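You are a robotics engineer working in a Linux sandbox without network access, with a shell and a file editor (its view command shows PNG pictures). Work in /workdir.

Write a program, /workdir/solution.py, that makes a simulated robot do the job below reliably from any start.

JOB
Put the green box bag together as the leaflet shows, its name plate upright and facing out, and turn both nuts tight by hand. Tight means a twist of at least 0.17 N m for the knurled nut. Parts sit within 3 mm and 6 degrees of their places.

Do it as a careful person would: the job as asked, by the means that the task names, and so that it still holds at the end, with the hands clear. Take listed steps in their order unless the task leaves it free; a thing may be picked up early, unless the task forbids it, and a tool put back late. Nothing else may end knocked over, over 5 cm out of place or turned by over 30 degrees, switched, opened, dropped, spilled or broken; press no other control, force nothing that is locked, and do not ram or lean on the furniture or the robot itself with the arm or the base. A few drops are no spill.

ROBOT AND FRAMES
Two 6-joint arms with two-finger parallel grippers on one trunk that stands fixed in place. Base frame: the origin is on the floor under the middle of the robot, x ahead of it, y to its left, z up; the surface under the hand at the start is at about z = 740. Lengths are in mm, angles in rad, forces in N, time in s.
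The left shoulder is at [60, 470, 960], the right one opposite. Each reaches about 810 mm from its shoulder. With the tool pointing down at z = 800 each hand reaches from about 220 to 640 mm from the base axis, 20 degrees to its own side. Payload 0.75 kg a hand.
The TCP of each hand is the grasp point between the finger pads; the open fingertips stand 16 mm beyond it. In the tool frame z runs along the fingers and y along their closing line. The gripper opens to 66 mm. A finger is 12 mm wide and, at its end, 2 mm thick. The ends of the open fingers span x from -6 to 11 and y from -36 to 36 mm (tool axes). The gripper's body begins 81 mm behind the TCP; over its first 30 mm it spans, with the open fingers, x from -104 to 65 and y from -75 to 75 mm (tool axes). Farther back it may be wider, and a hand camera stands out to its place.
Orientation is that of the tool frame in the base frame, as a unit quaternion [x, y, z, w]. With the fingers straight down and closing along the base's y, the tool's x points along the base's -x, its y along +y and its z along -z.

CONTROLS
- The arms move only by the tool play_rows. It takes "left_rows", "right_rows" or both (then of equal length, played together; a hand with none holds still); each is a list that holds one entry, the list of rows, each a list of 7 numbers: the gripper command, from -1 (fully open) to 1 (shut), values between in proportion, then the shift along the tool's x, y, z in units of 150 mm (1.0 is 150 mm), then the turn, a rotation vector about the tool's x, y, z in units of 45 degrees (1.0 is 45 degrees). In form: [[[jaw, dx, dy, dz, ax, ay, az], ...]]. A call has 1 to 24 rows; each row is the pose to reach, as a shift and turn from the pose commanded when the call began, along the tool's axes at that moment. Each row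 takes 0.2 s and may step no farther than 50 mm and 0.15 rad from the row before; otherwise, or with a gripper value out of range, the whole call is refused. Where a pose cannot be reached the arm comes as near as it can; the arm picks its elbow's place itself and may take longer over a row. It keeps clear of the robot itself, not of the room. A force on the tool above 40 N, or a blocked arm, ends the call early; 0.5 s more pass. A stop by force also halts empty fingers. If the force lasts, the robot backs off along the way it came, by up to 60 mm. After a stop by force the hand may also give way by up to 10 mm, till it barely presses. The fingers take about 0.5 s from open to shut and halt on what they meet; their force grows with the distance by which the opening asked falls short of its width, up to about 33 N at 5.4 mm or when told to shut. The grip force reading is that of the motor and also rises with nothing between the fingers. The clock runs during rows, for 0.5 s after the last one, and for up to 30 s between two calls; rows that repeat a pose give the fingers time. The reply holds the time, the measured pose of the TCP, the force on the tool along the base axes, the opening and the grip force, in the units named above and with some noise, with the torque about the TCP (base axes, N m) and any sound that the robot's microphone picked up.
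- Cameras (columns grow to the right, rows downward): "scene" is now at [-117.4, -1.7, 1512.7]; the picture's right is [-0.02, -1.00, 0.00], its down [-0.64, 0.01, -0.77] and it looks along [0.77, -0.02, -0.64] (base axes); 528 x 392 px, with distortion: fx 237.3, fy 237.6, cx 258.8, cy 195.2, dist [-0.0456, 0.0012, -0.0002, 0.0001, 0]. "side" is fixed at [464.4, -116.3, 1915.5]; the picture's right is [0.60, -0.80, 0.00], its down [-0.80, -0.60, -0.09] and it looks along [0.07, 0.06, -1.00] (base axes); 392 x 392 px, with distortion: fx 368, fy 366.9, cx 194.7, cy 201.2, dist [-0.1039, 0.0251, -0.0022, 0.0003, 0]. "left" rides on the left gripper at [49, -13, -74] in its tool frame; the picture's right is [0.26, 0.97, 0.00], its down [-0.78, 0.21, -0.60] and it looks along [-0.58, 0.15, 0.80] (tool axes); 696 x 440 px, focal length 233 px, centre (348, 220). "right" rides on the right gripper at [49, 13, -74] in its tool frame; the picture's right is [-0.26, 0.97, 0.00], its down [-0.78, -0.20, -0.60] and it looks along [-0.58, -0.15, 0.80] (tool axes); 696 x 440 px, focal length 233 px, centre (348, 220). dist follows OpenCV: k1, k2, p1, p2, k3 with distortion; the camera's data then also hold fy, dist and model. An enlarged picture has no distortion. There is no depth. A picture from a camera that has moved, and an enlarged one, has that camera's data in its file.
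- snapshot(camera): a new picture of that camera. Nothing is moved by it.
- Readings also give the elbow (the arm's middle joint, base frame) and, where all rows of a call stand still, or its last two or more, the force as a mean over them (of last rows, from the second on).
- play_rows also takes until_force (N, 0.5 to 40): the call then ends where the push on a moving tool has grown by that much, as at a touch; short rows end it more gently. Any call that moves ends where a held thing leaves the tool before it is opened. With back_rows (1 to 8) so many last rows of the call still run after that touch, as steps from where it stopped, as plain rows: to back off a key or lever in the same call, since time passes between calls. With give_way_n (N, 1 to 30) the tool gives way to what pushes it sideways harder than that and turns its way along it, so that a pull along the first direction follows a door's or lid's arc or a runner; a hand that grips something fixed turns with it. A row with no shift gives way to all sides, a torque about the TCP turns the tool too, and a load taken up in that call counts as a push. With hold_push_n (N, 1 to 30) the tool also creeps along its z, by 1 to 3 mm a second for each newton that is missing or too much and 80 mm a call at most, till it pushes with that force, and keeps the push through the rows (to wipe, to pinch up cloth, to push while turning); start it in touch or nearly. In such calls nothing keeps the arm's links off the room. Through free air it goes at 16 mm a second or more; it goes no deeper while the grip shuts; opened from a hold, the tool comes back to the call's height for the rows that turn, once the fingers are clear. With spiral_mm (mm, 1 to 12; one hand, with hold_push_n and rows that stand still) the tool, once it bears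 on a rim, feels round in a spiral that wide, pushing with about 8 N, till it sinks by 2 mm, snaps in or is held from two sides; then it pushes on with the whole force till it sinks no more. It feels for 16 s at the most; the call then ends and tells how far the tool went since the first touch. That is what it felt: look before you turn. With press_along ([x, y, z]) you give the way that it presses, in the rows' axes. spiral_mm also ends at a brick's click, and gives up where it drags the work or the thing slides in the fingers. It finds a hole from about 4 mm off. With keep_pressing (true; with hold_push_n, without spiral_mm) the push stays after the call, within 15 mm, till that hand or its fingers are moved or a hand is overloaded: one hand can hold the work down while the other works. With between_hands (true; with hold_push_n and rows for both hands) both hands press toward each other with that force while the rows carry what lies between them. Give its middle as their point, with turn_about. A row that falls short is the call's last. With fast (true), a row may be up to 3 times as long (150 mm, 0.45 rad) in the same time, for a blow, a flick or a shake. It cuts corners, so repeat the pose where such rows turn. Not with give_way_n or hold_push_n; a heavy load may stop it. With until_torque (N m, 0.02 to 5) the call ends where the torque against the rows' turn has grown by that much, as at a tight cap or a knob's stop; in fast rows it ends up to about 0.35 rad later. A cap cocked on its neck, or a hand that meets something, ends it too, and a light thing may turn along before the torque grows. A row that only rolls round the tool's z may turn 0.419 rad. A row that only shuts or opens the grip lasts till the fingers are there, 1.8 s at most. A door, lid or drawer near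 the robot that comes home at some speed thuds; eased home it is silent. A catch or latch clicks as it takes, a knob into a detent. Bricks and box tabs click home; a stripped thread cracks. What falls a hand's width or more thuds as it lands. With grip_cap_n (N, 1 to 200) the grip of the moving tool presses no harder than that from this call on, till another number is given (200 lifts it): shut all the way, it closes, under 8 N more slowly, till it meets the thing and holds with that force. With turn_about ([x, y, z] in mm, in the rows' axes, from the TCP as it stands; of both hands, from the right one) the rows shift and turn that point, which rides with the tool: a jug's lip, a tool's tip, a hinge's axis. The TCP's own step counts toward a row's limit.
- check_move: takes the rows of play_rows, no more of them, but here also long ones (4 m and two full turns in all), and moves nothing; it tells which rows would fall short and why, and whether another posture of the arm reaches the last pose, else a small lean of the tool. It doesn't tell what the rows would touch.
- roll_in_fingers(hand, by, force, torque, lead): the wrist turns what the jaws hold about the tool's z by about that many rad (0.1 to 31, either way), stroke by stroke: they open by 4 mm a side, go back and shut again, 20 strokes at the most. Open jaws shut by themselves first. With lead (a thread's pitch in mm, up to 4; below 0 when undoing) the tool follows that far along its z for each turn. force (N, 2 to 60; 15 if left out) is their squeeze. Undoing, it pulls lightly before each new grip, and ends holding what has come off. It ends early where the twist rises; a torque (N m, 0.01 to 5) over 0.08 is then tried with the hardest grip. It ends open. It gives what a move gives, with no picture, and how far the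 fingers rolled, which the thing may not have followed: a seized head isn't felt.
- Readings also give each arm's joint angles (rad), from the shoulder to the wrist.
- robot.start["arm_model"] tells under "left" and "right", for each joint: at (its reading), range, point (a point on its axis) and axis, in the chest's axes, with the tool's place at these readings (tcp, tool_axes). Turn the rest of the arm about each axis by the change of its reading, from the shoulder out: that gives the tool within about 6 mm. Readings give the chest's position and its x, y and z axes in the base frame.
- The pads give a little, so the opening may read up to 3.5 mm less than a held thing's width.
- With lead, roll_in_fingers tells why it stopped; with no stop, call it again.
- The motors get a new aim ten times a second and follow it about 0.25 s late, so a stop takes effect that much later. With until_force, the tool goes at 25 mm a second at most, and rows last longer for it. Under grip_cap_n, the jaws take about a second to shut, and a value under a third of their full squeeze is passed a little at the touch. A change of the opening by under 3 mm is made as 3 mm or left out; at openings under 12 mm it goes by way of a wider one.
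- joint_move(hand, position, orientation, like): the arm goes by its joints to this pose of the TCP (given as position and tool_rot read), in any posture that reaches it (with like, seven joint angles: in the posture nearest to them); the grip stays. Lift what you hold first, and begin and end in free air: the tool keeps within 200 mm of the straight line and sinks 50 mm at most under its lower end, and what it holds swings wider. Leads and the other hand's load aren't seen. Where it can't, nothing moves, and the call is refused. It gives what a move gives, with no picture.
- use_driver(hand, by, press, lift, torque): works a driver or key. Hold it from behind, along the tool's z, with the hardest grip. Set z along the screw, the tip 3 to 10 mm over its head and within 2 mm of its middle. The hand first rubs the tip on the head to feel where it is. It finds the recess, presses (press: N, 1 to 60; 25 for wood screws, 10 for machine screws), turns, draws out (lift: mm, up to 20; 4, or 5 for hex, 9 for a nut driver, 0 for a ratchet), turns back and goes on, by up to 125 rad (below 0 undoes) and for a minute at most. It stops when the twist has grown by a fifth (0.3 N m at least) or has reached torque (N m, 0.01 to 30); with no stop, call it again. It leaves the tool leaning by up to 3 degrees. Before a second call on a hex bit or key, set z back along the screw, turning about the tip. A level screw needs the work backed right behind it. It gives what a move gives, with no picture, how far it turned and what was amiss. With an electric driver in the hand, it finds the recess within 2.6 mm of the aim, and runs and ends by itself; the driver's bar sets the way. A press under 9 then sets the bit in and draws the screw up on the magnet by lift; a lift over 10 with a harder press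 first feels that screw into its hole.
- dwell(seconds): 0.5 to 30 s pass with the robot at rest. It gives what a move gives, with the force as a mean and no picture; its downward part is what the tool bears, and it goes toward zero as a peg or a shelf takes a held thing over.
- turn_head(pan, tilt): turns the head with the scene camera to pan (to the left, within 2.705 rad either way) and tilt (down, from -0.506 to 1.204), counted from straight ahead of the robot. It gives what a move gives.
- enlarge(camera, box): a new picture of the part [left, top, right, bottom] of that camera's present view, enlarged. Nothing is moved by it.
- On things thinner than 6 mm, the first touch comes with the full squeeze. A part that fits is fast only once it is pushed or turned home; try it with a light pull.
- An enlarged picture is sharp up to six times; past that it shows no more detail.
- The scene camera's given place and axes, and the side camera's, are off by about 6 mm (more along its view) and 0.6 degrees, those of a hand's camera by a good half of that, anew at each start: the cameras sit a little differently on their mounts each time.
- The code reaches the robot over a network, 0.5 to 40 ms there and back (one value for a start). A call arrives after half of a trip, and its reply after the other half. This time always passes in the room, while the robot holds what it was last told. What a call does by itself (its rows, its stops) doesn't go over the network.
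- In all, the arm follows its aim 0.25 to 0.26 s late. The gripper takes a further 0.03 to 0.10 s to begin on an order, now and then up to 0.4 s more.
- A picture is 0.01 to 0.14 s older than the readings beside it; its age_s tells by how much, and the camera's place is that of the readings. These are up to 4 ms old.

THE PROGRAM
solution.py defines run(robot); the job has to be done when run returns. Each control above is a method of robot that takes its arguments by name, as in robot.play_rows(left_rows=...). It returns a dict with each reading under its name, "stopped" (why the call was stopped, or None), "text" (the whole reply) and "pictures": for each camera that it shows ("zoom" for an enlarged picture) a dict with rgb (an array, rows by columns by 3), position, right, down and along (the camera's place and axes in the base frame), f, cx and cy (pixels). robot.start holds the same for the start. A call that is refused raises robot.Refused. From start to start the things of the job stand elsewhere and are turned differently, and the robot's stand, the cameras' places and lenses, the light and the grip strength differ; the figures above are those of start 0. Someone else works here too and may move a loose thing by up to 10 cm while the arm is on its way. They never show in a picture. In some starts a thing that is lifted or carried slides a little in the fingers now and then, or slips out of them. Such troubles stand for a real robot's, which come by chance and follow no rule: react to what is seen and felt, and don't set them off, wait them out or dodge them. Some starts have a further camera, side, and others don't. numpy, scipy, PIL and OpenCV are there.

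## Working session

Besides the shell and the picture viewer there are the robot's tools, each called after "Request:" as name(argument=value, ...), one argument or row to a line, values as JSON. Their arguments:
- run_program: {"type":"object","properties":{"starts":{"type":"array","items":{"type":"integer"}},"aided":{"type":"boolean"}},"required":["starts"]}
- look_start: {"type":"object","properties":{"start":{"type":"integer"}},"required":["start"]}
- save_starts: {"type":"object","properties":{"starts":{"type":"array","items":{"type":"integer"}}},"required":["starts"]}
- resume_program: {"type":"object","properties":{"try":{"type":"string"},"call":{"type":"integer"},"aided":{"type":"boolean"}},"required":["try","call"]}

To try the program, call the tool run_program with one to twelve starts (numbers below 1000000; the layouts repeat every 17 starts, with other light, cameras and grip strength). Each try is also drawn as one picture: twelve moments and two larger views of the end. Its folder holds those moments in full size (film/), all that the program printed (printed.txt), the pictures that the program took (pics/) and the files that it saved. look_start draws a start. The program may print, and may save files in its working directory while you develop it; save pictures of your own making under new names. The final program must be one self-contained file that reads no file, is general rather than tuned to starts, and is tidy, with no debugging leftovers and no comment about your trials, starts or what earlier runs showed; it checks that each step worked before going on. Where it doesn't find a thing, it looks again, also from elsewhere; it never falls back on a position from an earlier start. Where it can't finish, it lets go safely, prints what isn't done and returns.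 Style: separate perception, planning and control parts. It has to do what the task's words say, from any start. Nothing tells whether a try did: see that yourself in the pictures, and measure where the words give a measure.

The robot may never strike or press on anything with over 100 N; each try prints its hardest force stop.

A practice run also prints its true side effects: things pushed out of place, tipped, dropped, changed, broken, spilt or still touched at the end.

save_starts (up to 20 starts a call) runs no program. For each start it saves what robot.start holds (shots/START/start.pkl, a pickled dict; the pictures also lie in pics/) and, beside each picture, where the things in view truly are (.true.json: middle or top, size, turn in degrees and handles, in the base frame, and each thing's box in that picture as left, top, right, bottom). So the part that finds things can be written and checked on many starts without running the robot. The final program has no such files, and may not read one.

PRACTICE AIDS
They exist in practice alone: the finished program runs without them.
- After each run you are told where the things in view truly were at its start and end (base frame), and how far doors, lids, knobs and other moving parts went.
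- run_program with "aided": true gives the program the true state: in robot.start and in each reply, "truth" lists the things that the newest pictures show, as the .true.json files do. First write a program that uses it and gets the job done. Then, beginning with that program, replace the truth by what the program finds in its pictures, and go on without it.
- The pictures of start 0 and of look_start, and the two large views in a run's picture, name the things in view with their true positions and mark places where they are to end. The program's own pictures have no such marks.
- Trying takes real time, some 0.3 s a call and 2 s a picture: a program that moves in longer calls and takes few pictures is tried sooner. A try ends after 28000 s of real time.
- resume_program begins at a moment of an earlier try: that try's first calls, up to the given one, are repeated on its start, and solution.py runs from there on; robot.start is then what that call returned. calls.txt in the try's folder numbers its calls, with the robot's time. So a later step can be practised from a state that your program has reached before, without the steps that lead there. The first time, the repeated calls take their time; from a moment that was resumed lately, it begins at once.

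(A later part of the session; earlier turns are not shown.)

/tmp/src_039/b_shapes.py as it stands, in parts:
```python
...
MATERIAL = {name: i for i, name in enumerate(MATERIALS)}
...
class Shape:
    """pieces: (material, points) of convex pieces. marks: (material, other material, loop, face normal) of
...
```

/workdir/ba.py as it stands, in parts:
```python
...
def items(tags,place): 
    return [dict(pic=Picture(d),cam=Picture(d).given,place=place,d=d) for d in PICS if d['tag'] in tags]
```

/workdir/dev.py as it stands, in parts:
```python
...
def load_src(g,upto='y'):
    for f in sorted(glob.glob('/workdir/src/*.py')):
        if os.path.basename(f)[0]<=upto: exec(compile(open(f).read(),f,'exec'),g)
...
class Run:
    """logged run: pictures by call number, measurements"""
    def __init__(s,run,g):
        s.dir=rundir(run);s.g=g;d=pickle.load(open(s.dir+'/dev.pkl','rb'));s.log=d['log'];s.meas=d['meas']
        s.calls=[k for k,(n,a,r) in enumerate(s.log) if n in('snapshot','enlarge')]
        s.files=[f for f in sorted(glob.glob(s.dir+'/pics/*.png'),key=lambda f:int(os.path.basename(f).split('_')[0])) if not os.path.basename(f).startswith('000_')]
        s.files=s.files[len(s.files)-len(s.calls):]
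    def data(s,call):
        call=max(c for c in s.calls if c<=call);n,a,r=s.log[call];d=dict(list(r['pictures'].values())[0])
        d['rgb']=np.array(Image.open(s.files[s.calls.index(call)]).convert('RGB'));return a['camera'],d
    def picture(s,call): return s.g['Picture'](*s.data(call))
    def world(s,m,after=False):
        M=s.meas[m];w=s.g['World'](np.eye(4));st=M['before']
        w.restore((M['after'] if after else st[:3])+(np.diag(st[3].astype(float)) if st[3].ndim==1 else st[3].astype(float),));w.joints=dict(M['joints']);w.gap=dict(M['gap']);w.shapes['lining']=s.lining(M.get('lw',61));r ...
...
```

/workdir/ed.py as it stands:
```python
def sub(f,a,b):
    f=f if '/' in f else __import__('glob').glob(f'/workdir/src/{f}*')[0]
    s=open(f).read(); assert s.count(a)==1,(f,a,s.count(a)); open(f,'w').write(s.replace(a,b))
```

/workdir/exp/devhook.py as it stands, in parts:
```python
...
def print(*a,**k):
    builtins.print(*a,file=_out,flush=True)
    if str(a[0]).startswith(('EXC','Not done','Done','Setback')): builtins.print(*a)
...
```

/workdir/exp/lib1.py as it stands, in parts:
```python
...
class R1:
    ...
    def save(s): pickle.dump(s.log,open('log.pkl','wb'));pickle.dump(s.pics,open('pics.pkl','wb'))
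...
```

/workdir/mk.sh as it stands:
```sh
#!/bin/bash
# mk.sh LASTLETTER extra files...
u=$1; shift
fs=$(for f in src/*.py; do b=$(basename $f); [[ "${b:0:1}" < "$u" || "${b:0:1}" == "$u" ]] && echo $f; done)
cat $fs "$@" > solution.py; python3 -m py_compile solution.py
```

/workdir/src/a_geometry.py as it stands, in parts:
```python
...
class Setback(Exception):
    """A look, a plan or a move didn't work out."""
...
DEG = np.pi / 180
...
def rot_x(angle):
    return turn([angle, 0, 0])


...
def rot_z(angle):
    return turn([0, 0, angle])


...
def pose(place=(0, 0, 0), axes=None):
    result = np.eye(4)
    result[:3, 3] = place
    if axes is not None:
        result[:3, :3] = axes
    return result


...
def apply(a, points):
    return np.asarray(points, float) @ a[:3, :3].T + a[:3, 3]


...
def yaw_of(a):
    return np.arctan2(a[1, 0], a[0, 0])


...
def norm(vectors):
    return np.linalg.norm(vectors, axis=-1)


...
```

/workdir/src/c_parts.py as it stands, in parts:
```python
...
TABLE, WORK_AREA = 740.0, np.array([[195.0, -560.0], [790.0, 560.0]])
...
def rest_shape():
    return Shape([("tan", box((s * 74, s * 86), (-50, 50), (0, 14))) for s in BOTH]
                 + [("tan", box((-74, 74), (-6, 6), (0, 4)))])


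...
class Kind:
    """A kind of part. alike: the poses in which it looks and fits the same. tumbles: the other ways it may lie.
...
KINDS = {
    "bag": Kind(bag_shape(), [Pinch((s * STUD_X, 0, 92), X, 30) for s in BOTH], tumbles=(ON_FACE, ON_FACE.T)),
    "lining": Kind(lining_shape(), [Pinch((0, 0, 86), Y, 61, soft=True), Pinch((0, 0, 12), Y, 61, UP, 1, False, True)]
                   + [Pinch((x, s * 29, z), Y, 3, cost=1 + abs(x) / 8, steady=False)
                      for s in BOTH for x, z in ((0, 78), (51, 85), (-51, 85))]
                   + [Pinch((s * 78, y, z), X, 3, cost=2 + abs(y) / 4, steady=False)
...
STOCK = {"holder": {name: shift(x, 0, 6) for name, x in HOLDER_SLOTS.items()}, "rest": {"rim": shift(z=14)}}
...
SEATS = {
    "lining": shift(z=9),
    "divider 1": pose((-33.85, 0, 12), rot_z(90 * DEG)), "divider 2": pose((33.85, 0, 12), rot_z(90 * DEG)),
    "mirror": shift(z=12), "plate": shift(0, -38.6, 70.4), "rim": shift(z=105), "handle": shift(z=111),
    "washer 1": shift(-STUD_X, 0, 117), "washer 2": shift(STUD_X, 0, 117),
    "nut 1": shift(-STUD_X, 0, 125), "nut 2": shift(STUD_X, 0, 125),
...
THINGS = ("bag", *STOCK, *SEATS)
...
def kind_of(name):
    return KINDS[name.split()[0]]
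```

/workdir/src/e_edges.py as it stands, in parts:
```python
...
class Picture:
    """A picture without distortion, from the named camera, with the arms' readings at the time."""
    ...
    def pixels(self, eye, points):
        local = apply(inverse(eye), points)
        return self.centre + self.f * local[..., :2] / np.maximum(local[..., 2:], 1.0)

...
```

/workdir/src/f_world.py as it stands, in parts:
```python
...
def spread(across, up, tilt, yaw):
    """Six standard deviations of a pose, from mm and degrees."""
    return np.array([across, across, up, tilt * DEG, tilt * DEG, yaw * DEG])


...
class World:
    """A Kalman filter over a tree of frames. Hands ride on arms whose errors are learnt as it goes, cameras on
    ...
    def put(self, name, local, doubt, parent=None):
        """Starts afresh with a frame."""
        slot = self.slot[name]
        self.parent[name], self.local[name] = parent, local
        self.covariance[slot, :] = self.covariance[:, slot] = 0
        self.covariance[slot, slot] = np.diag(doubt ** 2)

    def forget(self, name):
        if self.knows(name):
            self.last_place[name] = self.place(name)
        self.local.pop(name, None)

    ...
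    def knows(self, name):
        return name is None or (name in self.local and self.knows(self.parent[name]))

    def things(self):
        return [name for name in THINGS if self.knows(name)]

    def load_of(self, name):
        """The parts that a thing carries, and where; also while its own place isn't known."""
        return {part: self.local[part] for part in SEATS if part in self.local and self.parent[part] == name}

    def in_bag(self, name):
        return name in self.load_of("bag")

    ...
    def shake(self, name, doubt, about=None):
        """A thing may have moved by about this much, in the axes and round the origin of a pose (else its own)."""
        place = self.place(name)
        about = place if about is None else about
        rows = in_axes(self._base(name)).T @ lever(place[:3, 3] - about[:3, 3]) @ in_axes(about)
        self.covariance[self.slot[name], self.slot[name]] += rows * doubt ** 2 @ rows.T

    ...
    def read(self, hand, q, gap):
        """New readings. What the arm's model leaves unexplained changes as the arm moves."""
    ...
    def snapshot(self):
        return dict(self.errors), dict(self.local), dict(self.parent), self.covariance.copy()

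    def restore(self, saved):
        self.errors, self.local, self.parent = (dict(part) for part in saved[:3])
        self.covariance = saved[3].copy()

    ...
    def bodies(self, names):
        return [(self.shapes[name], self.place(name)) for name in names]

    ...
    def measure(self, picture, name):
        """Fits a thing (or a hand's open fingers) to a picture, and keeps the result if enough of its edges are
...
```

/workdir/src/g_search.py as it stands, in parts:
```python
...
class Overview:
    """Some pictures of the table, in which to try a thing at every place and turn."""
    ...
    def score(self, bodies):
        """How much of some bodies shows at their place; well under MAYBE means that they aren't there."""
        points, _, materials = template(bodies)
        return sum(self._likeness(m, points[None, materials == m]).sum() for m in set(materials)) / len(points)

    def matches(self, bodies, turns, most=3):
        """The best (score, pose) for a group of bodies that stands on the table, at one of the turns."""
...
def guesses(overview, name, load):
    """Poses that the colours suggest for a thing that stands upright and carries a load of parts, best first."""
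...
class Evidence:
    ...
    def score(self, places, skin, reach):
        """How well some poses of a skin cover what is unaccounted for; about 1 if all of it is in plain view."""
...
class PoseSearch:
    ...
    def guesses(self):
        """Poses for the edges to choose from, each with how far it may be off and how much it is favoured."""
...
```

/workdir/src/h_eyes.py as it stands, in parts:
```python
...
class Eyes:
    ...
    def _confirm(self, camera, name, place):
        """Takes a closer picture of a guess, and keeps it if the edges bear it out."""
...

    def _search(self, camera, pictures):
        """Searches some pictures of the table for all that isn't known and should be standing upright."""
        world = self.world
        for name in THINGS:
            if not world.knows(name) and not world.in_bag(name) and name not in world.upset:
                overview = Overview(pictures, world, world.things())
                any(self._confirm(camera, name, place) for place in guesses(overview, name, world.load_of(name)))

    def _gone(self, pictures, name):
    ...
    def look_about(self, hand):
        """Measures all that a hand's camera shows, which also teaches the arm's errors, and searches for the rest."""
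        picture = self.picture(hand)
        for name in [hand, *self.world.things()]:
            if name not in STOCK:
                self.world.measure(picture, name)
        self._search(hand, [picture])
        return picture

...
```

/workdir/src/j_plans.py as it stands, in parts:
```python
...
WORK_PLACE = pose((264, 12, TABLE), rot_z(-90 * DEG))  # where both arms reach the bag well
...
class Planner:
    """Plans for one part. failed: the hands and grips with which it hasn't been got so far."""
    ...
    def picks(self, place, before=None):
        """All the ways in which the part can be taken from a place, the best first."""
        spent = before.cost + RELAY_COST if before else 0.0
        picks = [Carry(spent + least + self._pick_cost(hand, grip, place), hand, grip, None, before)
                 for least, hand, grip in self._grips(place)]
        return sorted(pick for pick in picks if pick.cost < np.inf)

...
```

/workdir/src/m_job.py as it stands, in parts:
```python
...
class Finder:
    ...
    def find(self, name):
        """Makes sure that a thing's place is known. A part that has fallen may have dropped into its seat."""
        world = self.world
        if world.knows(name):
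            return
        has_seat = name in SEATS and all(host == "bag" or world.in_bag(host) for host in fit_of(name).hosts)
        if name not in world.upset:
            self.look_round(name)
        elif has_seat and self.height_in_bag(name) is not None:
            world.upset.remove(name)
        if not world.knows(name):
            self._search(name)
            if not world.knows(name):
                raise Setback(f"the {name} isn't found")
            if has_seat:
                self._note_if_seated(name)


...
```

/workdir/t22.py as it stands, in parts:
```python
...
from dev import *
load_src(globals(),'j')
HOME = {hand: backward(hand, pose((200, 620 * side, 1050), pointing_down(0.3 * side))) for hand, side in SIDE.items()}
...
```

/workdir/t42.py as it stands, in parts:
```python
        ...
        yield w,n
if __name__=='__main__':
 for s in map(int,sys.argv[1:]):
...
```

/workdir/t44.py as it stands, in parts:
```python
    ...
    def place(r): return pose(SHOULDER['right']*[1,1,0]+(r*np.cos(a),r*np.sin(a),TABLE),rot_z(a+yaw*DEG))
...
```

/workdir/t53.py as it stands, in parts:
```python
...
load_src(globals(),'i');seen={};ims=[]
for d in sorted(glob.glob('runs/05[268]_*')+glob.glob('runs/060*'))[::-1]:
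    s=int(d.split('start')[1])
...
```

View /workdir/pics/m.png

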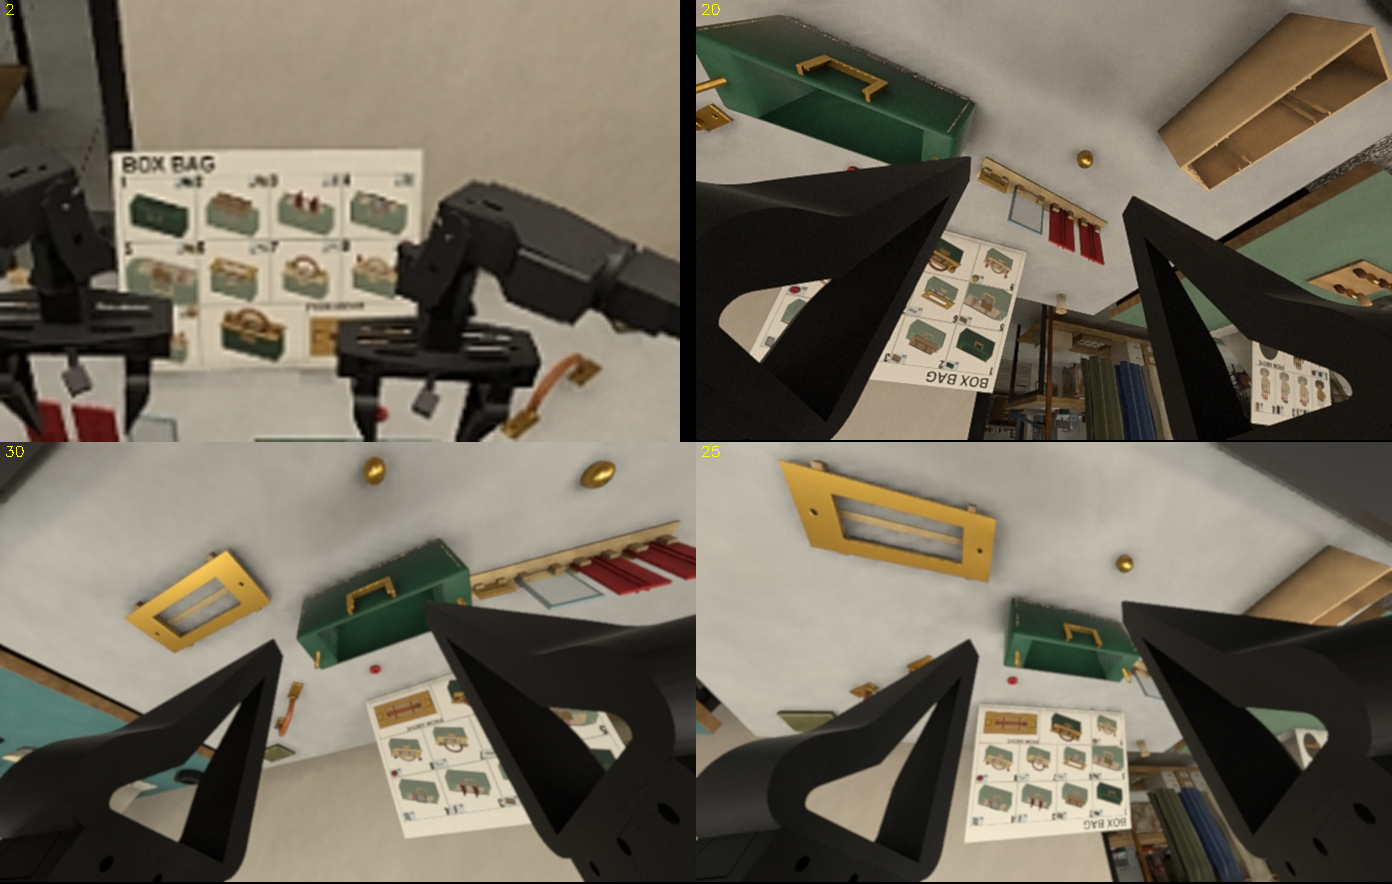

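```bash
cd /workdir && cat > t55.py <<'EOF'
from dev import *
from scipy.optimize import least_squares
load_src(globals(),'i')
R=Run('058_start517',globals())
obs={2:{(-1,1):(212.3,114.6),(1,1):(303.8,113.8)},25:{(1,0):(283,262),(-1,0):(429,272),(1,1):(269,400),(-1,1):(435,386)},20:{(-1,0):(330,253),(-1,1):(297,392)},30:{(1,0):(366,261),(1,1):(404,396)}}
eyes={};pics={}
for c in obs:
    ks=[k for k,M in enumerate(R.meas) if M['call']==c] or [len(R.meas)-1]
    w=R.world(ks[-1],True);cam,d=R.data(c);pics[c]=Picture(cam,d);eyes[c]=w.place(cam+' camera')
def board(p): return pose((p[0],p[1],TABLE+p[6]),rot_z(p[2]))@pose(axes=rot_x(-p[3]))
def res(p): return np.r_[np.concatenate([pics[c].pixels(eyes[c],apply(board(p),np.array([[k[0]*p[4]/2,0,k[1]*p[5]]])))[0]-v for c in obs for k,v in obs[c].items()]),(p[6]-3)/2]
s=least_squares(res,[740,0,-90*DEG,.3,420,300,0]);p=s.x;print(p.round(2),p[2:4]/DEG,s.fun.round(1))
cs=[c for c,(n,a,r) in enumerate(R.log) if n=='enlarge' and a['camera']=='scene'][:2];U,V=np.meshgrid(np.arange(-240,240,.4),np.arange(150,-15,-.4));G=apply(board(p),np.dstack([U,0*U,V]).reshape(-1,3)).reshape(*U.shape,3);out=0
for c,m in zip(cs,(G[...,1]>=0,G[...,1]<0)):
    cam,dd=R.data(c);q=Picture(cam,dd);out=out+cv2.remap(dd['rgb'][...,:3],q.pixels(eyes[2],G).astype(np.float32),None,cv2.INTER_CUBIC)*m[...,None]
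out=out.astype(np.uint8).copy()
for u in range(-200,201,50): out[::4,int((u+240)/.4)]=(255,0,0)
for v in (0,50,100): out[int((150-v)/.4),::4]=(255,0,0)
Image.fromarray(out).save('pics/m.png')
EOF
python3 t55.py
```

```text
[735.16  -6.02  -1.52   0.5  423.72 298.1    5.66] [-86.96  28.75] [-0.3 -0.7  0.7 -0.8  0.2  0.5 -2.1 -1.3 -0.5 -0.   0.5 -0.9  0.4  0.5  0.2  1.4 -0.3 -1.1  0.5 -1.5  1.3]
```

View /workdir/pics/m.png

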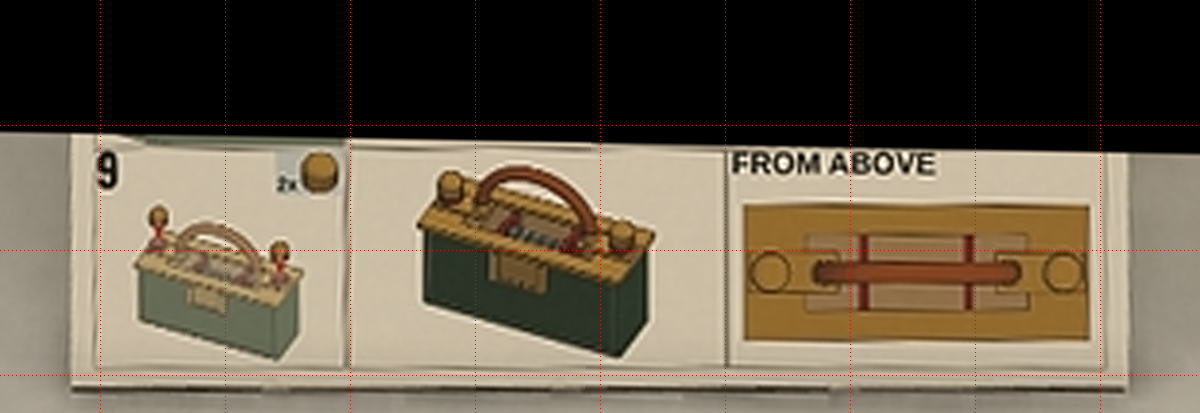

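```bash
cd /workdir
cat > e12.py <<'EOF'
from ed import sub
sub('b','''    "hole": ((70, 50, 25), False),
''','''    "hole": ((70, 50, 25), False), "paper": ((205, 192, 172), False),
''')
sub('c','''class Pinch:
''','''def leaflet_shape():
    """A card that leans back, and the two boldest drawings in its lowest row. Lines across it fill out its face."""
    def on_card(outline, *depths):
        return apply(pose((0, 0, 3.5), rot_x(-29 * DEG)), np.array([(x, y, z) for x, z in outline for y in depths]))

    return Shape([("paper", on_card(((-212, 0), (212, 0), (212, 300), (-212, 300)), 0, 6)),
                  ("brass", on_card(((58, 16), (196, 16), (196, 70), (58, 70)), -0.5, 0)),
                  ("green", on_card(((-71, 56), (-71, 31), (8, 9), (19, 25), (19, 33)), -0.5, 0))],
                 [("paper", "paper", on_card(((-211, z), (211, z)), 0), -Y) for z in range(20, 300, 20)],
                 grain=10, trust=lambda p: (np.abs(p[:, 0]) < 200) & (p[:, 2] > 8) & (p[:, 2] < 70))


class Pinch:
''')
sub('c','''    "rest": Kind(rest_shape()),
''','''    "rest": Kind(rest_shape()),
    "leaflet": Kind(leaflet_shape()),
''')
sub('c','THINGS = ("bag", *STOCK, *SEATS)','THINGS = ("bag", *STOCK, *SEATS, "leaflet")')
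sub('g','CELL, BORDER = 3.0, 50','CELL, BORDER = 3.0, 70')
sub('g','looks = maps | {MATERIAL["steel"]: 1.0}','looks = maps | {MATERIAL["steel"]: 1.0, MATERIAL["paper"]: 1.0}')
EOF
python3 e12.py; cat > t56.py <<'EOF'
from dev import *
import time
load_src(globals(),'i');seen={};ims=[]
for d in sorted(glob.glob('runs/05[268]_*')+glob.glob('runs/060*'))[::-1]:
    s=int(d.split('start')[1])
    if s%17 in seen or not os.path.exists(d+'/dev.pkl'): continue
    seen[s%17]=d
def old_world(R,m):
    M=R.meas[m];w=World(np.eye(4));e,l,p=M['after'];w.errors,w.local=dict(e),dict(l);w.parent.update(p);w.joints=dict(M['joints']);w.gap=dict(M['gap']);return w
if __name__=='__main__':
  for k in sorted(seen):
    R=Run(seen[k][5:],globals());m=[i for i,M in enumerate(R.meas) if M['call']<15 and R.data(M['call'])[0]=='scene'][-1];w=old_world(R,m)
    cs=[c for c,(n,a,r) in enumerate(R.log) if n=='enlarge' and a['camera']=='scene'][:2];P=[Picture(*R.data(c)) for c in cs]
    B=[(KINDS['leaflet'].shape,np.eye(4))];turns=np.arange(-114,-65,2)*DEG;t=time.time()
    a=Overview(P,w,[n for n in w.things() if not kind_of(n).is_round]).matches(B,turns);t=time.time()-t;b=Overview(P,w,[]).matches(B,turns)
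    f=lambda a:' | '.join(f"{s:.2f} {T[:2,3].round()} {yaw_of(T)/DEG:.0f}" for s,T in a if np.linalg.norm(T[:2,3]-a[0][1][:2,3])>60 or T is a[0][1])
    out=f"{k} {t:.1f}s {f(a)} || {f(b)}"
    w.put('leaflet',a[0][1],spread(4,1,1,2))
    for n in ('lining','handle'):
        if not w.knows(n): continue
        r=[]
        for kn in ([x for x in w.things() if x not in (n,'leaflet')],[x for x in w.things() if x!=n]):
            O=Overview(P,w,kn);g=O.matches([(kind_of(n).shape,np.eye(4))],np.arange(0,180,4)*DEG)
            r.append(f"{g[0][0]:.2f}/{norm(g[0][1][:2,3]-w.place(n)[:2,3]):.0f}/{O.score(w.bodies([n])):.2f}" if g else 'none')
        out+=f" {n[:2]} "+'>'.join(r)
    print(out,flush=True)
EOF
timeout 560 python3 t56.py
```

```text
0 0.8s 0.59 [699.  37.] -90 || 0.58 [708.  37.] -94 | 0.53 [ 417. -146.] -74 li 0.50/8/0.70>0.45/29/0.56 ha 0.68/1/0.92>0.68/1/0.92
1 0.7s 0.57 [720. -56.] -86 || 0.57 [720. -56.] -86 | 0.45 [ 420. -161.] -98 li 0.53/1/0.92>0.52/2/0.84 ha 0.62/1/0.86>0.62/1/0.86
2 0.7s 0.56 [708.  25.] -98 || 0.55 [708.  25.] -98 li 0.59/2/0.97>0.59/2/0.97 ha 0.67/1/0.92>0.40/1/0.62
3 0.7s 0.75 [ 729. -125.] -102 || 0.75 [ 729. -125.] -102 | 0.53 [ 432. -176.] -108 li 0.54/7/0.90>0.54/7/0.90 ha 0.59/1/0.80>0.59/1/0.80
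4 0.7s 0.59 [753.  49.] -94 || 0.59 [753.  49.] -94 | 0.47 [426. -95.] -66 | 0.46 [ 486. -113.] -84 li 0.67/1/0.97>0.65/2/0.93 ha 0.68/1/0.90>0.67/1/0.90
5 0.8s 0.67 [759.  19.] -92 || 0.67 [759.  19.] -92 | 0.49 [474. -80.] -106 | 0.47 [498. -86.] -108 li 0.52/14/0.72>0.52/14/0.72 ha 0.61/0/0.84>0.61/0/0.84
6 0.7s 0.68 [744. -71.] -94 || 0.68 [744. -71.] -94 | 0.48 [ 465. -176.] -86 | 0.48 [ 486. -170.] -88 li 0.55/6/0.88>0.55/6/0.88 ha 0.70/1/0.92>0.70/1/0.92
7 0.7s 0.68 [735.  -5.] -88 || 0.68 [735.  -5.] -88 li 0.55/6/0.95>0.55/6/0.95 ha 0.71/1/0.89>0.71/1/0.89
8 0.7s 0.69 [723. -80.] -94 || 0.69 [723. -80.] -94 li 0.56/2/0.93>0.50/2/0.87 ha 0.72/1/0.95>0.72/1/0.95
9 0.7s 0.63 [744. -95.] -94 || 0.63 [744. -95.] -94 | 0.45 [ 420. -179.] -110 li 0.53/7/0.70>0.53/7/0.70 ha 0.69/1/0.90>0.69/1/0.90
10 0.7s 0.57 [777. -41.] -88 || 0.57 [777. -41.] -88 | 0.55 [ 507. -143.] -98 | 0.54 [ 486. -146.] -96 li 0.58/1/0.93>0.54/3/0.87 ha 0.70/2/0.93>0.70/2/0.93
11 0.7s 0.40 [783. -62.] -84 || 0.55 [ 525. -164.] -98 li 0.51/12/0.56>0.51/12/0.56 ha 0.72/1/0.94>0.72/1/0.94
12 0.7s 0.64 [759. 103.] -88 || 0.64 [759. 103.] -88 li 0.54/10/0.57>0.54/10/0.57 ha 0.69/1/0.94>0.69/1/0.94
13 0.7s 0.34 [786. -95.] -78 || 0.48 [ 513. -170.] -90 li 0.55/3/0.97>0.55/3/0.97 ha 0.65/1/0.88>0.65/1/0.88
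14 0.7s 0.37 [789.  43.] -86 || 0.59 [591. -38.] -72 li 0.54/7/0.81>0.44/8/0.64 ha 0.68/0/0.88>0.68/0/0.88
15 0.7s 0.48 [789. -92.] -84 || 0.58 [ 507. -260.] -102 li 0.54/5/0.94>0.54/5/0.94 ha 0.66/1/0.90>0.66/1/0.90
16 0.7s 0.71 [741. -53.] -96 || 0.71 [741. -53.] -96 | 0.56 [474. -92.] -98 | 0.54 [ 450. -104.] -96 li 0.56/4/0.93>0.56/4/0.93 ha 0.72/0/0.92>0.72/0/0.92
```

```bash
cd /workdir && cat > e13.py <<'EOF'
from ed import sub
sub('h','''    def _search(self, camera, pictures):
        """Searches some pictures of the table for all that isn't known and should be standing upright."""
        world = self.world
        for name in THINGS:
            if not world.knows(name) and not world.in_bag(name) and name not in world.upset:
                overview = Overview(pictures, world, world.things())
                any(self._confirm(camera, name, place) for place in guesses(overview, name, world.load_of(name)))
''','''    def _search_leaflet(self, pictures):
        """The leaflet is told by the colours of its drawings, so the big things of these colours have to be known."""
        world = self.world
        if all(world.knows(name) for name in ("bag", "rim", "handle")):
            overview, facing = Overview(pictures, world, world.things()), np.arange(-120, -59, 2) * DEG
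            for score, place in overview.matches([(world.shapes["leaflet"], np.eye(4))], facing, most=1):
                if score > 0.45:
                    world.put("leaflet", place, spread(4, 0.1, 0.1, 2))

    def _search(self, camera, pictures):
        """Searches some pictures of the table for all that isn't known and should be standing upright. Washers and
        nuts come last, with the leaflet blanked out: its drawings could pass for them."""
        world = self.world
        for name in sorted(THINGS, key=lambda one: kind_of(one).is_round):
            if world.knows(name) or world.in_bag(name) or name in world.upset:
                continue
            if name != "leaflet":
                blanked = [thing for thing in world.things() if thing != "leaflet" or kind_of(name).is_round]
                overview = Overview(pictures, world, blanked)
                any(self._confirm(camera, name, place) for place in guesses(overview, name, world.load_of(name)))
            elif camera == "scene":
                self._search_leaflet(pictures)
''')
sub('h','''            if name not in STOCK:
                self.world.measure(picture, name)
''','''            if name not in (*STOCK, "leaflet"):
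                self.world.measure(picture, name)
''')
sub('m','''            if not world.knows(name):
                raise Setback(f"the {name} isn't found")
''','''            if not world.knows(name):
                world.upset.discard(name)  # it may still stand upright somewhere
                raise Setback(f"the {name} isn't found")
''')
EOF
python3 e13.py; grep -n "upset" src/*.py | cut -c1-150; cat > t57.py <<'EOF'
exec(open('t56.py').read().split("if __name__")[0].replace("load_src(globals(),'i')","load_src(globals(),'j')"))
for k in sorted(seen):
    R=Run(seen[k][5:],globals());m=[i for i,M in enumerate(R.meas) if M['call']<15 and R.data(M['call'])[0]=='scene'][-1];w=old_world(R,m)
    cs=[c for c,(n,a,r) in enumerate(R.log) if n=='enlarge' and a['camera']=='scene'][:2];P=[Picture(*R.data(c)) for c in cs]
    B=[(KINDS['leaflet'].shape,np.eye(4))];turns=np.arange(-120,-59,2)*DEG;big=[n for n in w.things() if not kind_of(n).is_round]
    L=Overview(P,w,big).matches(B,turns)[0][1];w.put('leaflet',L,spread(4,1,1,2))
    f=[Overview(P,w,kn+['leaflet']).matches(B,turns,1) for kn in (big,['bag','rim','handle'])]
    out=f"{k} false {[round(float(x[0][0]),2) if x else 0 for x in f]}"
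    for n in ('nut 1','washer 1'):
        out+=f" {n[0]}:"+'>'.join(' '.join(f"{s:.2f}@{T[0,3]:.0f}" for s,T in Overview(P,w,[x for x in w.things() if x not in kn]).matches([(kind_of(n).shape,np.eye(4))],[0.],1)) or '-' for kn in (['leaflet'],[]))
    for n in ('lining','handle'):
        r=[]
        for i in [i for i,M in enumerate(R.meas) if M['name']==n and M['before'][2].get(n) is None and M['share']>.55 and M['before'][1][n][0,3]>560][-2:]:
            v=old_world(R,i);v.covariance=np.eye(len(v.covariance))*1e-6;v.shake(n,spread(1,.1,.1,.5));s0=v.snapshot();p=R.picture(R.meas[i]['call']);a=v.measure(p,n);v.restore(s0);v.put('leaflet',L,spread(4,1,1,2));r.append(f"{a:.2f}>{v.measure(p,n):.2f}")
        out+=f" {n[:2]} "+' '.join(r)
    w.put('bag',WORK_PLACE,np.zeros(6));w.forget('leaflet')
    for n in w.things():
        if n in SEATS and w.place(n)[0,3]>580:
            r=[]
            for kn in (0,1):
                w.put('leaflet',L,np.zeros(6)) if kn else w.forget('leaflet')
                p=Planner(w,n,[]).picks(w.place(n));r.append((len(p),round(min([c.cost for c in p] or [99]),1)))
            w.forget('leaflet')
            if r[0]!=r[1]: out+=f" PICKS {n} {r}"
    print(out,flush=True)
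EOF
timeout 570 python3 t57.py
```

```text
src/f_world.py:42:        self.missed, self.upset = set(), set()
src/f_world.py:70:        self.upset.add(name)
src/h_eyes.py:142:            if world.knows(name) or world.in_bag(name) or name in world.upset:
src/h_eyes.py:219:            world.upset.discard(name)
src/j_plans.py:234:        """The ways in which the part lies safely, round its middle, and no more upset than it has to be."""
src/m_job.py:87:        if name not in world.upset:
src/m_job.py:90:            world.upset.remove(name)
src/m_job.py:94:                world.upset.discard(name)  # it may still stand upright somewhere
src/m_job.py:203:            for name in {held or "bag", *world.upset}:
0 false [0, 0] n:0.72@780>- w:->- li 0.90>0.91 0.84>0.91 ha 0.95>0.95 0.94>0.94
1 false [0, 0] n:0.79@321>0.79@321 w:->- li 0.96>0.96 0.95>0.95 ha 0.95>0.95 0.95>0.95
2 false [0, 0] n:0.78@330>0.78@330 w:->- li 0.91>0.91 0.93>0.93 ha 0.99>0.99 0.94>0.94
3 false [0, 0] n:0.79@315>0.79@315 w:->- li 0.92>0.92 0.89>0.89 ha 0.91>0.91 0.92>0.92
4 false [0, 0] n:0.61@789>- w:->- li 0.94>0.94 0.91>0.91 ha 0.98>0.98 0.98>0.98
5 false [0, 0] n:0.61@786>- w:->- li 0.98>0.98 0.96>0.96 ha 0.96>0.96 0.94>0.94
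6 false [0, 0] n:0.78@363>0.78@363 w:->- li 0.79>0.79 0.79>0.79 ha 
7 false [0, 0] n:0.62@783>- w:->- li  ha 0.98>0.98 0.93>0.93
8 false [0, 0] n:0.80@339>0.80@339 w:->- li 0.69>0.69 0.69>0.69 ha 0.96>0.96 0.93>0.93
9 false [0, 0] n:0.75@420>0.75@420 w:->- li 0.97>0.97 0.97>0.97 ha 0.97>0.97 0.94>0.94
10 false [0, 0] n:0.78@276>0.78@276 w:->- li 0.95>0.95 0.96>0.96 ha 0.96>0.96 0.97>0.97
11 false [0, 0] n:0.74@324>0.74@324 w:->- li 0.95>0.95 0.94>0.94 ha 0.92>0.92 0.86>0.86
12 false [0, 0] n:0.74@369>0.74@369 w:->- li 0.97>0.97 0.93>0.93 ha 0.98>0.98 0.96>0.96
13 false [0, 0] n:0.76@237>0.76@237 w:->- li  ha 0.95>0.95 0.95>0.95
14 false [0, 0] n:0.74@429>0.74@429 w:->- li 0.95>0.95 0.93>0.93 ha 
15 false [0.25, 0.25] n:->- w:->- li 0.80>0.80 0.80>0.80 ha 0.94>0.94 0.93>0.93
16 false [0, 0] n:0.61@777>- w:->- li 0.91>0.91 0.93>0.93 ha 0.97>0.97 0.97>0.97
```

```bash
cd /workdir && python3 - <<'EOF'
from ed import sub
sub('m','''                world.upset.discard(name)  # it may still stand upright somewhere
''','')
EOF
awk 'length>120{print FILENAME": "FNR}' src/*.py; ./mk.sh m exp/devhook.py && echo built
```

```text
built
```

Request:
run_program(
  starts=[611,612,613,614,615,616],
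)

```text
start 611: the program ran to its end; ended at 1784 s after 1015 calls; force stops 0; side effects: none; picture: runs/061_start611/film.png
truly, at the start (base frame, mm): bag lining middle [606.0, 202.0, 788.0], turned 175.0 degrees; divider middle [414.0, 399.0, 791.0], turned -75.0 degrees; divider middle [432.0, 334.0, 791.0], turned -75.0 degrees; mirror panel middle [451.0, 264.0, 790.0], turned -75.0 degrees; name plate middle [469.0, 199.0, 762.0], turned -75.0 degrees; bag rim middle [489.0, -264.0, 757.0], turned -97.0 degrees; bag handle middle [631.0, -225.0, 776.0], turned -76.0 degrees; leather washer middle [583.0, 71.0, 744.0], turned -107.0 degrees; leather washer middle [231.0, -323.0, 744.0], turned 149.0 degrees; knurled nut middle [224.0, 231.0, 751.0], turned -66.0 degrees; knurled nut middle [333.0, 264.0, 751.0], turned -82.0 degrees; panel holder middle [441.0, 301.0, 752.0], turned -75.0 degrees; box bag middle [466.0, 0.0, 807.0], turned -90.0 degrees; rim rest middle [489.0, -264.0, 747.0], turned -97.0 degrees
truly, at the end (base frame, mm): bag lining middle [256.0, 15.0, 796.0], turned 90.0 degrees; divider middle [256.0, 49.0, 798.0], turned 0.0 degrees; divider middle [256.0, -19.0, 798.0], turned 0.0 degrees; mirror panel middle [256.0, 14.0, 797.0], turned -90.0 degrees; name plate middle [218.0, 15.0, 825.0], turned -90.0 degrees; bag rim middle [256.0, 16.0, 847.0], turned -90.0 degrees; bag handle middle [255.0, 16.0, 886.0], turned 90.0 degrees; leather washer middle [256.0, 111.0, 860.0], turned 172.0 degrees; leather washer middle [255.0, -79.0, 860.0], turned 69.0 degrees; knurled nut middle [256.0, -80.0, 875.0], turned 125.0 degrees; knurled nut middle [256.0, 110.0, 875.0], turned -100.0 degrees
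Setback: the lining can't be lined up with its place
Setback: the lining can't be lined up with its place
Done: the bag is put together, and both nuts are tight

start 612: the program ran to its end; ended at 1869 s after 1057 calls; force stops 0; side effects: none; picture: runs/061_start612/film.png
truly, at the start (base frame, mm): bag lining middle [601.0, 64.0, 788.0], turned 71.0 degrees; divider middle [478.0, 378.0, 791.0], turned -86.0 degrees; divider middle [483.0, 311.0, 791.0], turned -86.0 degrees; mirror panel middle [489.0, 239.0, 790.0], turned -86.0 degrees; name plate middle [494.0, 171.0, 762.0], turned -86.0 degrees; bag rim middle [503.0, -300.0, 757.0], turned -75.0 degrees; bag handle middle [678.0, -349.0, 776.0], turned 79.0 degrees; leather washer middle [564.0, -83.0, 744.0], turned -166.0 degrees; leather washer middle [387.0, -253.0, 744.0], turned 99.0 degrees; knurled nut middle [414.0, 168.0, 751.0], turned 87.0 degrees; knurled nut middle [387.0, 238.0, 751.0], turned 168.0 degrees; box bag middle [466.0, -50.0, 807.0], turned -90.0 degrees; rim rest middle [503.0, -300.0, 747.0], turned -75.0 degrees; panel holder middle [486.0, 277.0, 752.0], turned -86.0 degrees
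truly, at the end (base frame, mm): bag lining middle [242.0, 14.0, 797.0], turned -96.0 degrees; divider middle [246.0, 48.0, 798.0], turned -5.0 degrees; divider middle [239.0, -20.0, 798.0], turned -6.0 degrees; mirror panel middle [243.0, 14.0, 797.0], turned -96.0 degrees; name plate middle [205.0, 17.0, 826.0], turned -96.0 degrees; bag rim middle [243.0, 15.0, 847.0], turned 85.0 degrees; bag handle middle [242.0, 14.0, 886.0], turned -96.0 degrees; leather washer middle [251.0, 109.0, 860.0], turned 158.0 degrees; leather washer middle [233.0, -81.0, 860.0], turned -85.0 degrees; knurled nut middle [233.0, -80.0, 876.0], turned -96.0 degrees; knurled nut middle [252.0, 109.0, 876.0], turned 138.0 degrees
Setback: the left arm was stopped: stopped in row 6 (left hand): the held thing left the tool; the commanded pose is now the measured one
Done: the bag is put together, and both nuts are tight

start 613: the program ran to its end; ended at 1806 s after 1032 calls; force stops 0; side effects: none; picture: runs/061_start613/film.png
truly, at the start (base frame, mm): bag lining middle [583.0, 114.0, 788.0], turned -83.0 degrees; divider middle [475.0, 372.0, 791.0], turned -100.0 degrees; divider middle [462.0, 305.0, 791.0], turned -100.0 degrees; mirror panel middle [449.0, 234.0, 790.0], turned -100.0 degrees; name plate middle [437.0, 167.0, 762.0], turned -100.0 degrees; bag rim middle [448.0, -338.0, 757.0], turned -90.0 degrees; bag handle middle [596.0, -385.0, 776.0], turned -54.0 degrees; leather washer middle [280.0, -220.0, 744.0], turned -94.0 degrees; leather washer middle [655.0, -176.0, 744.0], turned -83.0 degrees; knurled nut middle [329.0, 106.0, 751.0], turned -43.0 degrees; knurled nut middle [254.0, 134.0, 751.0], turned 4.0 degrees; box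 bag middle [466.0, -50.0, 807.0], turned -90.0 degrees; panel holder middle [456.0, 272.0, 752.0], turned -100.0 degrees; rim rest middle [448.0, -338.0, 747.0], turned -90.0 degrees
truly, at the end (base frame, mm): bag lining middle [270.0, 2.0, 797.0], turned -92.0 degrees; divider middle [272.0, 36.0, 798.0], turned -2.0 degrees; divider middle [269.0, -32.0, 798.0], turned -2.0 degrees; mirror panel middle [270.0, 2.0, 797.0], turned -92.0 degrees; name plate middle [232.0, 3.0, 826.0], turned -92.0 degrees; bag rim middle [270.0, 2.0, 847.0], turned -92.0 degrees; bag handle middle [269.0, 2.0, 887.0], turned -92.0 degrees; leather washer middle [266.0, -92.0, 860.0], turned -3.0 degrees; leather washer middle [273.0, 97.0, 860.0], turned -90.0 degrees; knurled nut middle [266.0, -93.0, 876.0], turned 115.0 degrees; knurled nut middle [273.0, 97.0, 876.0], turned 77.0 degrees
Setback: the left hand doesn't see the washer 1
Done: the bag is put together, and both nuts are tight

start 614: the program ran to its end; ended at 1784 s after 949 calls; force stops 0; side effects: none; picture: runs/061_start614/film.png
truly, at the start (base frame, mm): bag lining middle [588.0, 159.0, 788.0], turned 85.0 degrees; divider middle [457.0, 359.0, 791.0], turned -93.0 degrees; divider middle [454.0, 291.0, 791.0], turned -93.0 degrees; mirror panel middle [451.0, 219.0, 790.0], turned -93.0 degrees; name plate middle [448.0, 151.0, 762.0], turned -93.0 degrees; bag rim middle [414.0, -318.0, 757.0], turned -67.0 degrees; bag handle middle [654.0, -138.0, 776.0], turned 94.0 degrees; leather washer middle [533.0, -350.0, 744.0], turned -54.0 degrees; leather washer middle [620.0, -328.0, 744.0], turned 160.0 degrees; knurled nut middle [383.0, -4.0, 751.0], turned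 -18.0 degrees; knurled nut middle [343.0, 98.0, 751.0], turned -4.0 degrees; box bag middle [466.0, -50.0, 807.0], turned -90.0 degrees; rim rest middle [414.0, -318.0, 747.0], turned -67.0 degrees; panel holder middle [453.0, 257.0, 752.0], turned -93.0 degrees
truly, at the end (base frame, mm): bag lining middle [253.0, 6.0, 797.0], turned -90.0 degrees; divider middle [253.0, 40.0, 798.0], turned 1.0 degrees; divider middle [254.0, -29.0, 798.0], turned 1.0 degrees; mirror panel middle [254.0, 6.0, 797.0], turned -90.0 degrees; name plate middle [215.0, 5.0, 825.0], turned -90.0 degrees; bag rim middle [253.0, 6.0, 847.0], turned -90.0 degrees; bag handle middle [253.0, 5.0, 887.0], turned 90.0 degrees; leather washer middle [253.0, -89.0, 860.0], turned 112.0 degrees; leather washer middle [253.0, 101.0, 860.0], turned 156.0 degrees; knurled nut middle [253.0, 101.0, 876.0], turned -77.0 degrees; knurled nut middle [254.0, -89.0, 876.0], turned -46.0 degrees
Setback: the left arm was stopped: stopped in row 16 (left hand): the held thing left the tool; the commanded pose is now the measured one
Done: the bag is put together, and both nuts are tight

start 615: the program ran to its end; ended at 1653 s after 1000 calls; force stops 0; side effects: none; picture: runs/061_start615/film.png
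truly, at the start (base frame, mm): bag lining middle [599.0, 172.0, 788.0], turned 144.0 degrees; divider middle [393.0, 278.0, 791.0], turned -83.0 degrees; divider middle [401.0, 211.0, 791.0], turned -83.0 degrees; mirror panel middle [410.0, 140.0, 790.0], turned -83.0 degrees; name plate middle [419.0, 72.0, 762.0], turned -83.0 degrees; bag rim middle [416.0, -352.0, 757.0], turned -104.0 degrees; bag handle middle [563.0, -286.0, 776.0], turned -86.0 degrees; leather washer middle [622.0, -232.0, 744.0], turned 41.0 degrees; leather washer middle [319.0, -195.0, 744.0], turned 73.0 degrees; knurled nut middle [263.0, -13.0, 751.0], turned 49.0 degrees; knurled nut middle [317.0, 200.0, 751.0], turned 123.0 degrees; box bag middle [466.0, -100.0, 807.0], turned -90.0 degrees; panel holder middle [406.0, 177.0, 752.0], turned -83.0 degrees; rim rest middle [416.0, -352.0, 747.0], turned -104.0 degrees
truly, at the end (base frame, mm): bag lining middle [266.0, 2.0, 797.0], turned 85.0 degrees; divider middle [270.0, 36.0, 798.0], turned -5.0 degrees; divider middle [264.0, -32.0, 798.0], turned -4.0 degrees; mirror panel middle [267.0, 2.0, 797.0], turned -95.0 degrees; name plate middle [228.0, 5.0, 826.0], turned -94.0 degrees; bag rim middle [266.0, 3.0, 847.0], turned -94.0 degrees; bag handle middle [266.0, 3.0, 886.0], turned -94.0 degrees; leather washer middle [259.0, -92.0, 860.0], turned 123.0 degrees; leather washer middle [274.0, 98.0, 860.0], turned 70.0 degrees; knurled nut middle [274.0, 97.0, 876.0], turned 33.0 degrees; knurled nut middle [259.0, -92.0, 876.0], turned 162.0 degrees
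Done: the bag is put together, and both nuts are tight

start 616: the program ran to its end; ended at 1572 s after 908 calls; force stops 0; side effects: none; picture: runs/061_start616/film.png
truly, at the start (base frame, mm): bag lining middle [594.0, 210.0, 788.0], turned 16.0 degrees; divider middle [466.0, 395.0, 791.0], turned -98.0 degrees; divider middle [457.0, 327.0, 791.0], turned -98.0 degrees; mirror panel middle [447.0, 256.0, 790.0], turned -98.0 degrees; name plate middle [437.0, 189.0, 762.0], turned -98.0 degrees; bag rim middle [566.0, -291.0, 757.0], turned -75.0 degrees; bag handle middle [701.0, -203.0, 776.0], turned 84.0 degrees; leather washer middle [565.0, 55.0, 744.0], turned -76.0 degrees; leather washer middle [548.0, -98.0, 744.0], turned 128.0 degrees; knurled nut middle [261.0, 43.0, 751.0], turned 165.0 degrees; knurled nut middle [263.0, 230.0, 751.0], turned 172.0 degrees; box bag middle [466.0, 0.0, 807.0], turned -90.0 degrees; panel holder middle [452.0, 294.0, 752.0], turned -98.0 degrees; rim rest middle [566.0, -291.0, 747.0], turned -75.0 degrees
truly, at the end (base frame, mm): bag lining middle [257.0, 12.0, 797.0], turned -95.0 degrees; divider middle [260.0, 47.0, 798.0], turned -5.0 degrees; divider middle [254.0, -21.0, 798.0], turned -5.0 degrees; mirror panel middle [257.0, 13.0, 797.0], turned -95.0 degrees; name plate middle [219.0, 16.0, 825.0], turned -95.0 degrees; bag rim middle [258.0, 14.0, 847.0], turned 85.0 degrees; bag handle middle [257.0, 13.0, 886.0], turned -95.0 degrees; leather washer middle [265.0, 108.0, 860.0], turned -113.0 degrees; leather washer middle [248.0, -82.0, 860.0], turned 156.0 degrees; knurled nut middle [266.0, 108.0, 876.0], turned 146.0 degrees; knurled nut middle [249.0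, -82.0, 876.0], turned 36.0 degrees
Done: the bag is put together, and both nuts are tight
```

```bash
cd /workdir; n=$(grep -n "can't be lined" runs/061_start611/log.txt | head -1 | cut -d: -f1); sed -n "$((n-34)),$((n+22))p" runs/061_start611/log.txt | grep -v " bag 0" | cut -c1-150; grep -h "review_table" runs/061_start61*/log.txt | grep -o "le[0-9]* \|unknown.*" | sort | uniq -c | sort -rn | head -12
```

```text
   m90 c93 scene f1721 lining 0.66 1.2 1.5 -1.1 0.4 0.5 -0.3
   m91 c93 scene f1721 lining 0.87 1.7 -5.0 0.3 -3.4 0.7 -0.2
   m92 c94 left f329 lining 0.72 0.3 -0.1 -0.8 0.0 -0.0 0.1
   m93 c94 left f329 lining 0.77 -2.6 4.4 -0.1 2.9 0.0 0.2
   m94 c94 left f329 lining 0.87 -9.5 1.1 -0.8 0.8 0.4 0.1
 settle c94-102 0s True miss [0.58 1.01] sag [ 3. 20. 12. -9.  3.  1.]
   m98 c103 scene f1719 lining 0.36 0.0 0.0 0.0 0.0 0.0 0.0
   m99 c103 scene f1719 lining 0.36 0.0 0.0 0.0 0.0 0.0 0.0
   m100 c103 scene f1719 lining 0.84 5.1 -1.6 0.9 -1.0 2.3 -0.0
   m101 c104 left f322 lining 0.73 0.4 0.0 -1.2 0.0 -0.0 0.0
   m102 c104 left f322 lining 0.79 -2.3 1.0 -1.3 0.6 0.0 0.1
   m103 c104 left f322 lining 0.89 -9.1 1.5 -1.1 0.9 0.4 0.0
 settle c104-111 0s True miss [0.94 0.88] sag [ 2. 21. 13. -5.  1.  2.]
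   m107 c112 scene f1721 lining 0.38 0.0 0.0 0.0 0.0 0.0 0.0
   m108 c112 scene f1721 lining 0.83 7.0 -1.5 1.3 -0.9 0.6 -0.1
   m109 c113 left f316 lining 0.76 -0.7 0.0 -1.2 0.0 -0.1 0.1
   m110 c113 left f316 lining 0.79 -1.1 0.9 -1.4 0.6 -0.0 0.2
   m111 c113 left f316 lining 0.88 -7.9 1.6 -1.2 1.0 0.4 0.1
 settle c113-121 0s True miss [0.74 0.66] sag [ 3. 24.  7. -6.  5.  1.]
   m115 c122 scene f1719 lining 0.50 0.0 0.0 0.0 0.0 0.0 0.0
   m116 c122 scene f1719 lining 0.83 4.0 -2.0 1.2 -1.2 2.1 -0.0
   m117 c123 left f314 lining 0.78 -0.3 0.1 -1.4 0.0 -0.0 0.1
   m118 c123 left f314 lining 0.78 -0.6 4.7 -0.8 2.9 0.0 0.2
   m119 c123 left f314 lining 0.90 -7.3 2.2 -1.2 1.3 0.5 0.1
Setback: the lining can't be lined up with its place
== _seating c126-126 0s left lean 10 pinch [ 0.  0. 86.] w61 cost 1.9 goal [0. 0. 0. slip 8.9 7.2
   m123 c128 scene f1721 lining 0.38 0.0 0.0 0.0 0.0 0.0 0.0
   m124 c128 scene f1721 lining 0.88 7.4 -1.7 1.7 -1.2 -0.4 -0.1
   m125 c129 left f309 lining 0.74 -0.1 0.1 -1.7 0.1 0.0 0.1
   m126 c129 left f309 lining 0.76 -0.0 2.7 -1.5 1.8 -0.1 0.2
   m127 c129 left f309 lining 0.88 -7.0 1.5 -1.6 1.0 0.4 0.1
 settle c129-135 0s True miss [0.8  0.39] sag [ 5. 21. 11. -6.  4.  1.]
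   m131 c136 scene f1721 lining 0.48 0.0 0.0 0.0 0.0 0.0 0.0
   m132 c136 scene f1721 lining 0.83 4.2 -1.9 1.9 -1.2 1.2 -0.1
   m133 c137 left f309 lining 0.78 0.0 0.2 -1.8 0.1 -0.0 0.1
   m134 c137 left f309 lining 0.81 0.3 2.7 -1.7 1.6 -0.1 0.2
   m135 c137 left f309 lining 0.89 -6.1 2.2 -1.7 1.3 0.5 0.1
 settle c137-139 0s True miss [0.4  0.42] sag [ 4. 23.  8. -6.  6.  4.]
   m137 c140 scene f1718 lining 0.48 0.0 0.0 0.0 0.0 0.0 0.0
   m138 c140 scene f1718 lining 0.83 6.4 -2.2 1.7 -1.3 -0.6 -0.1
    119 le 
    113 unknown []
      9 le55 
      8 le57 
      8 le56 
      7 le72 
      7 le70 
      7 le62 
      7 le61 
      7 le59 
      7 le58 
      6 le69 
```

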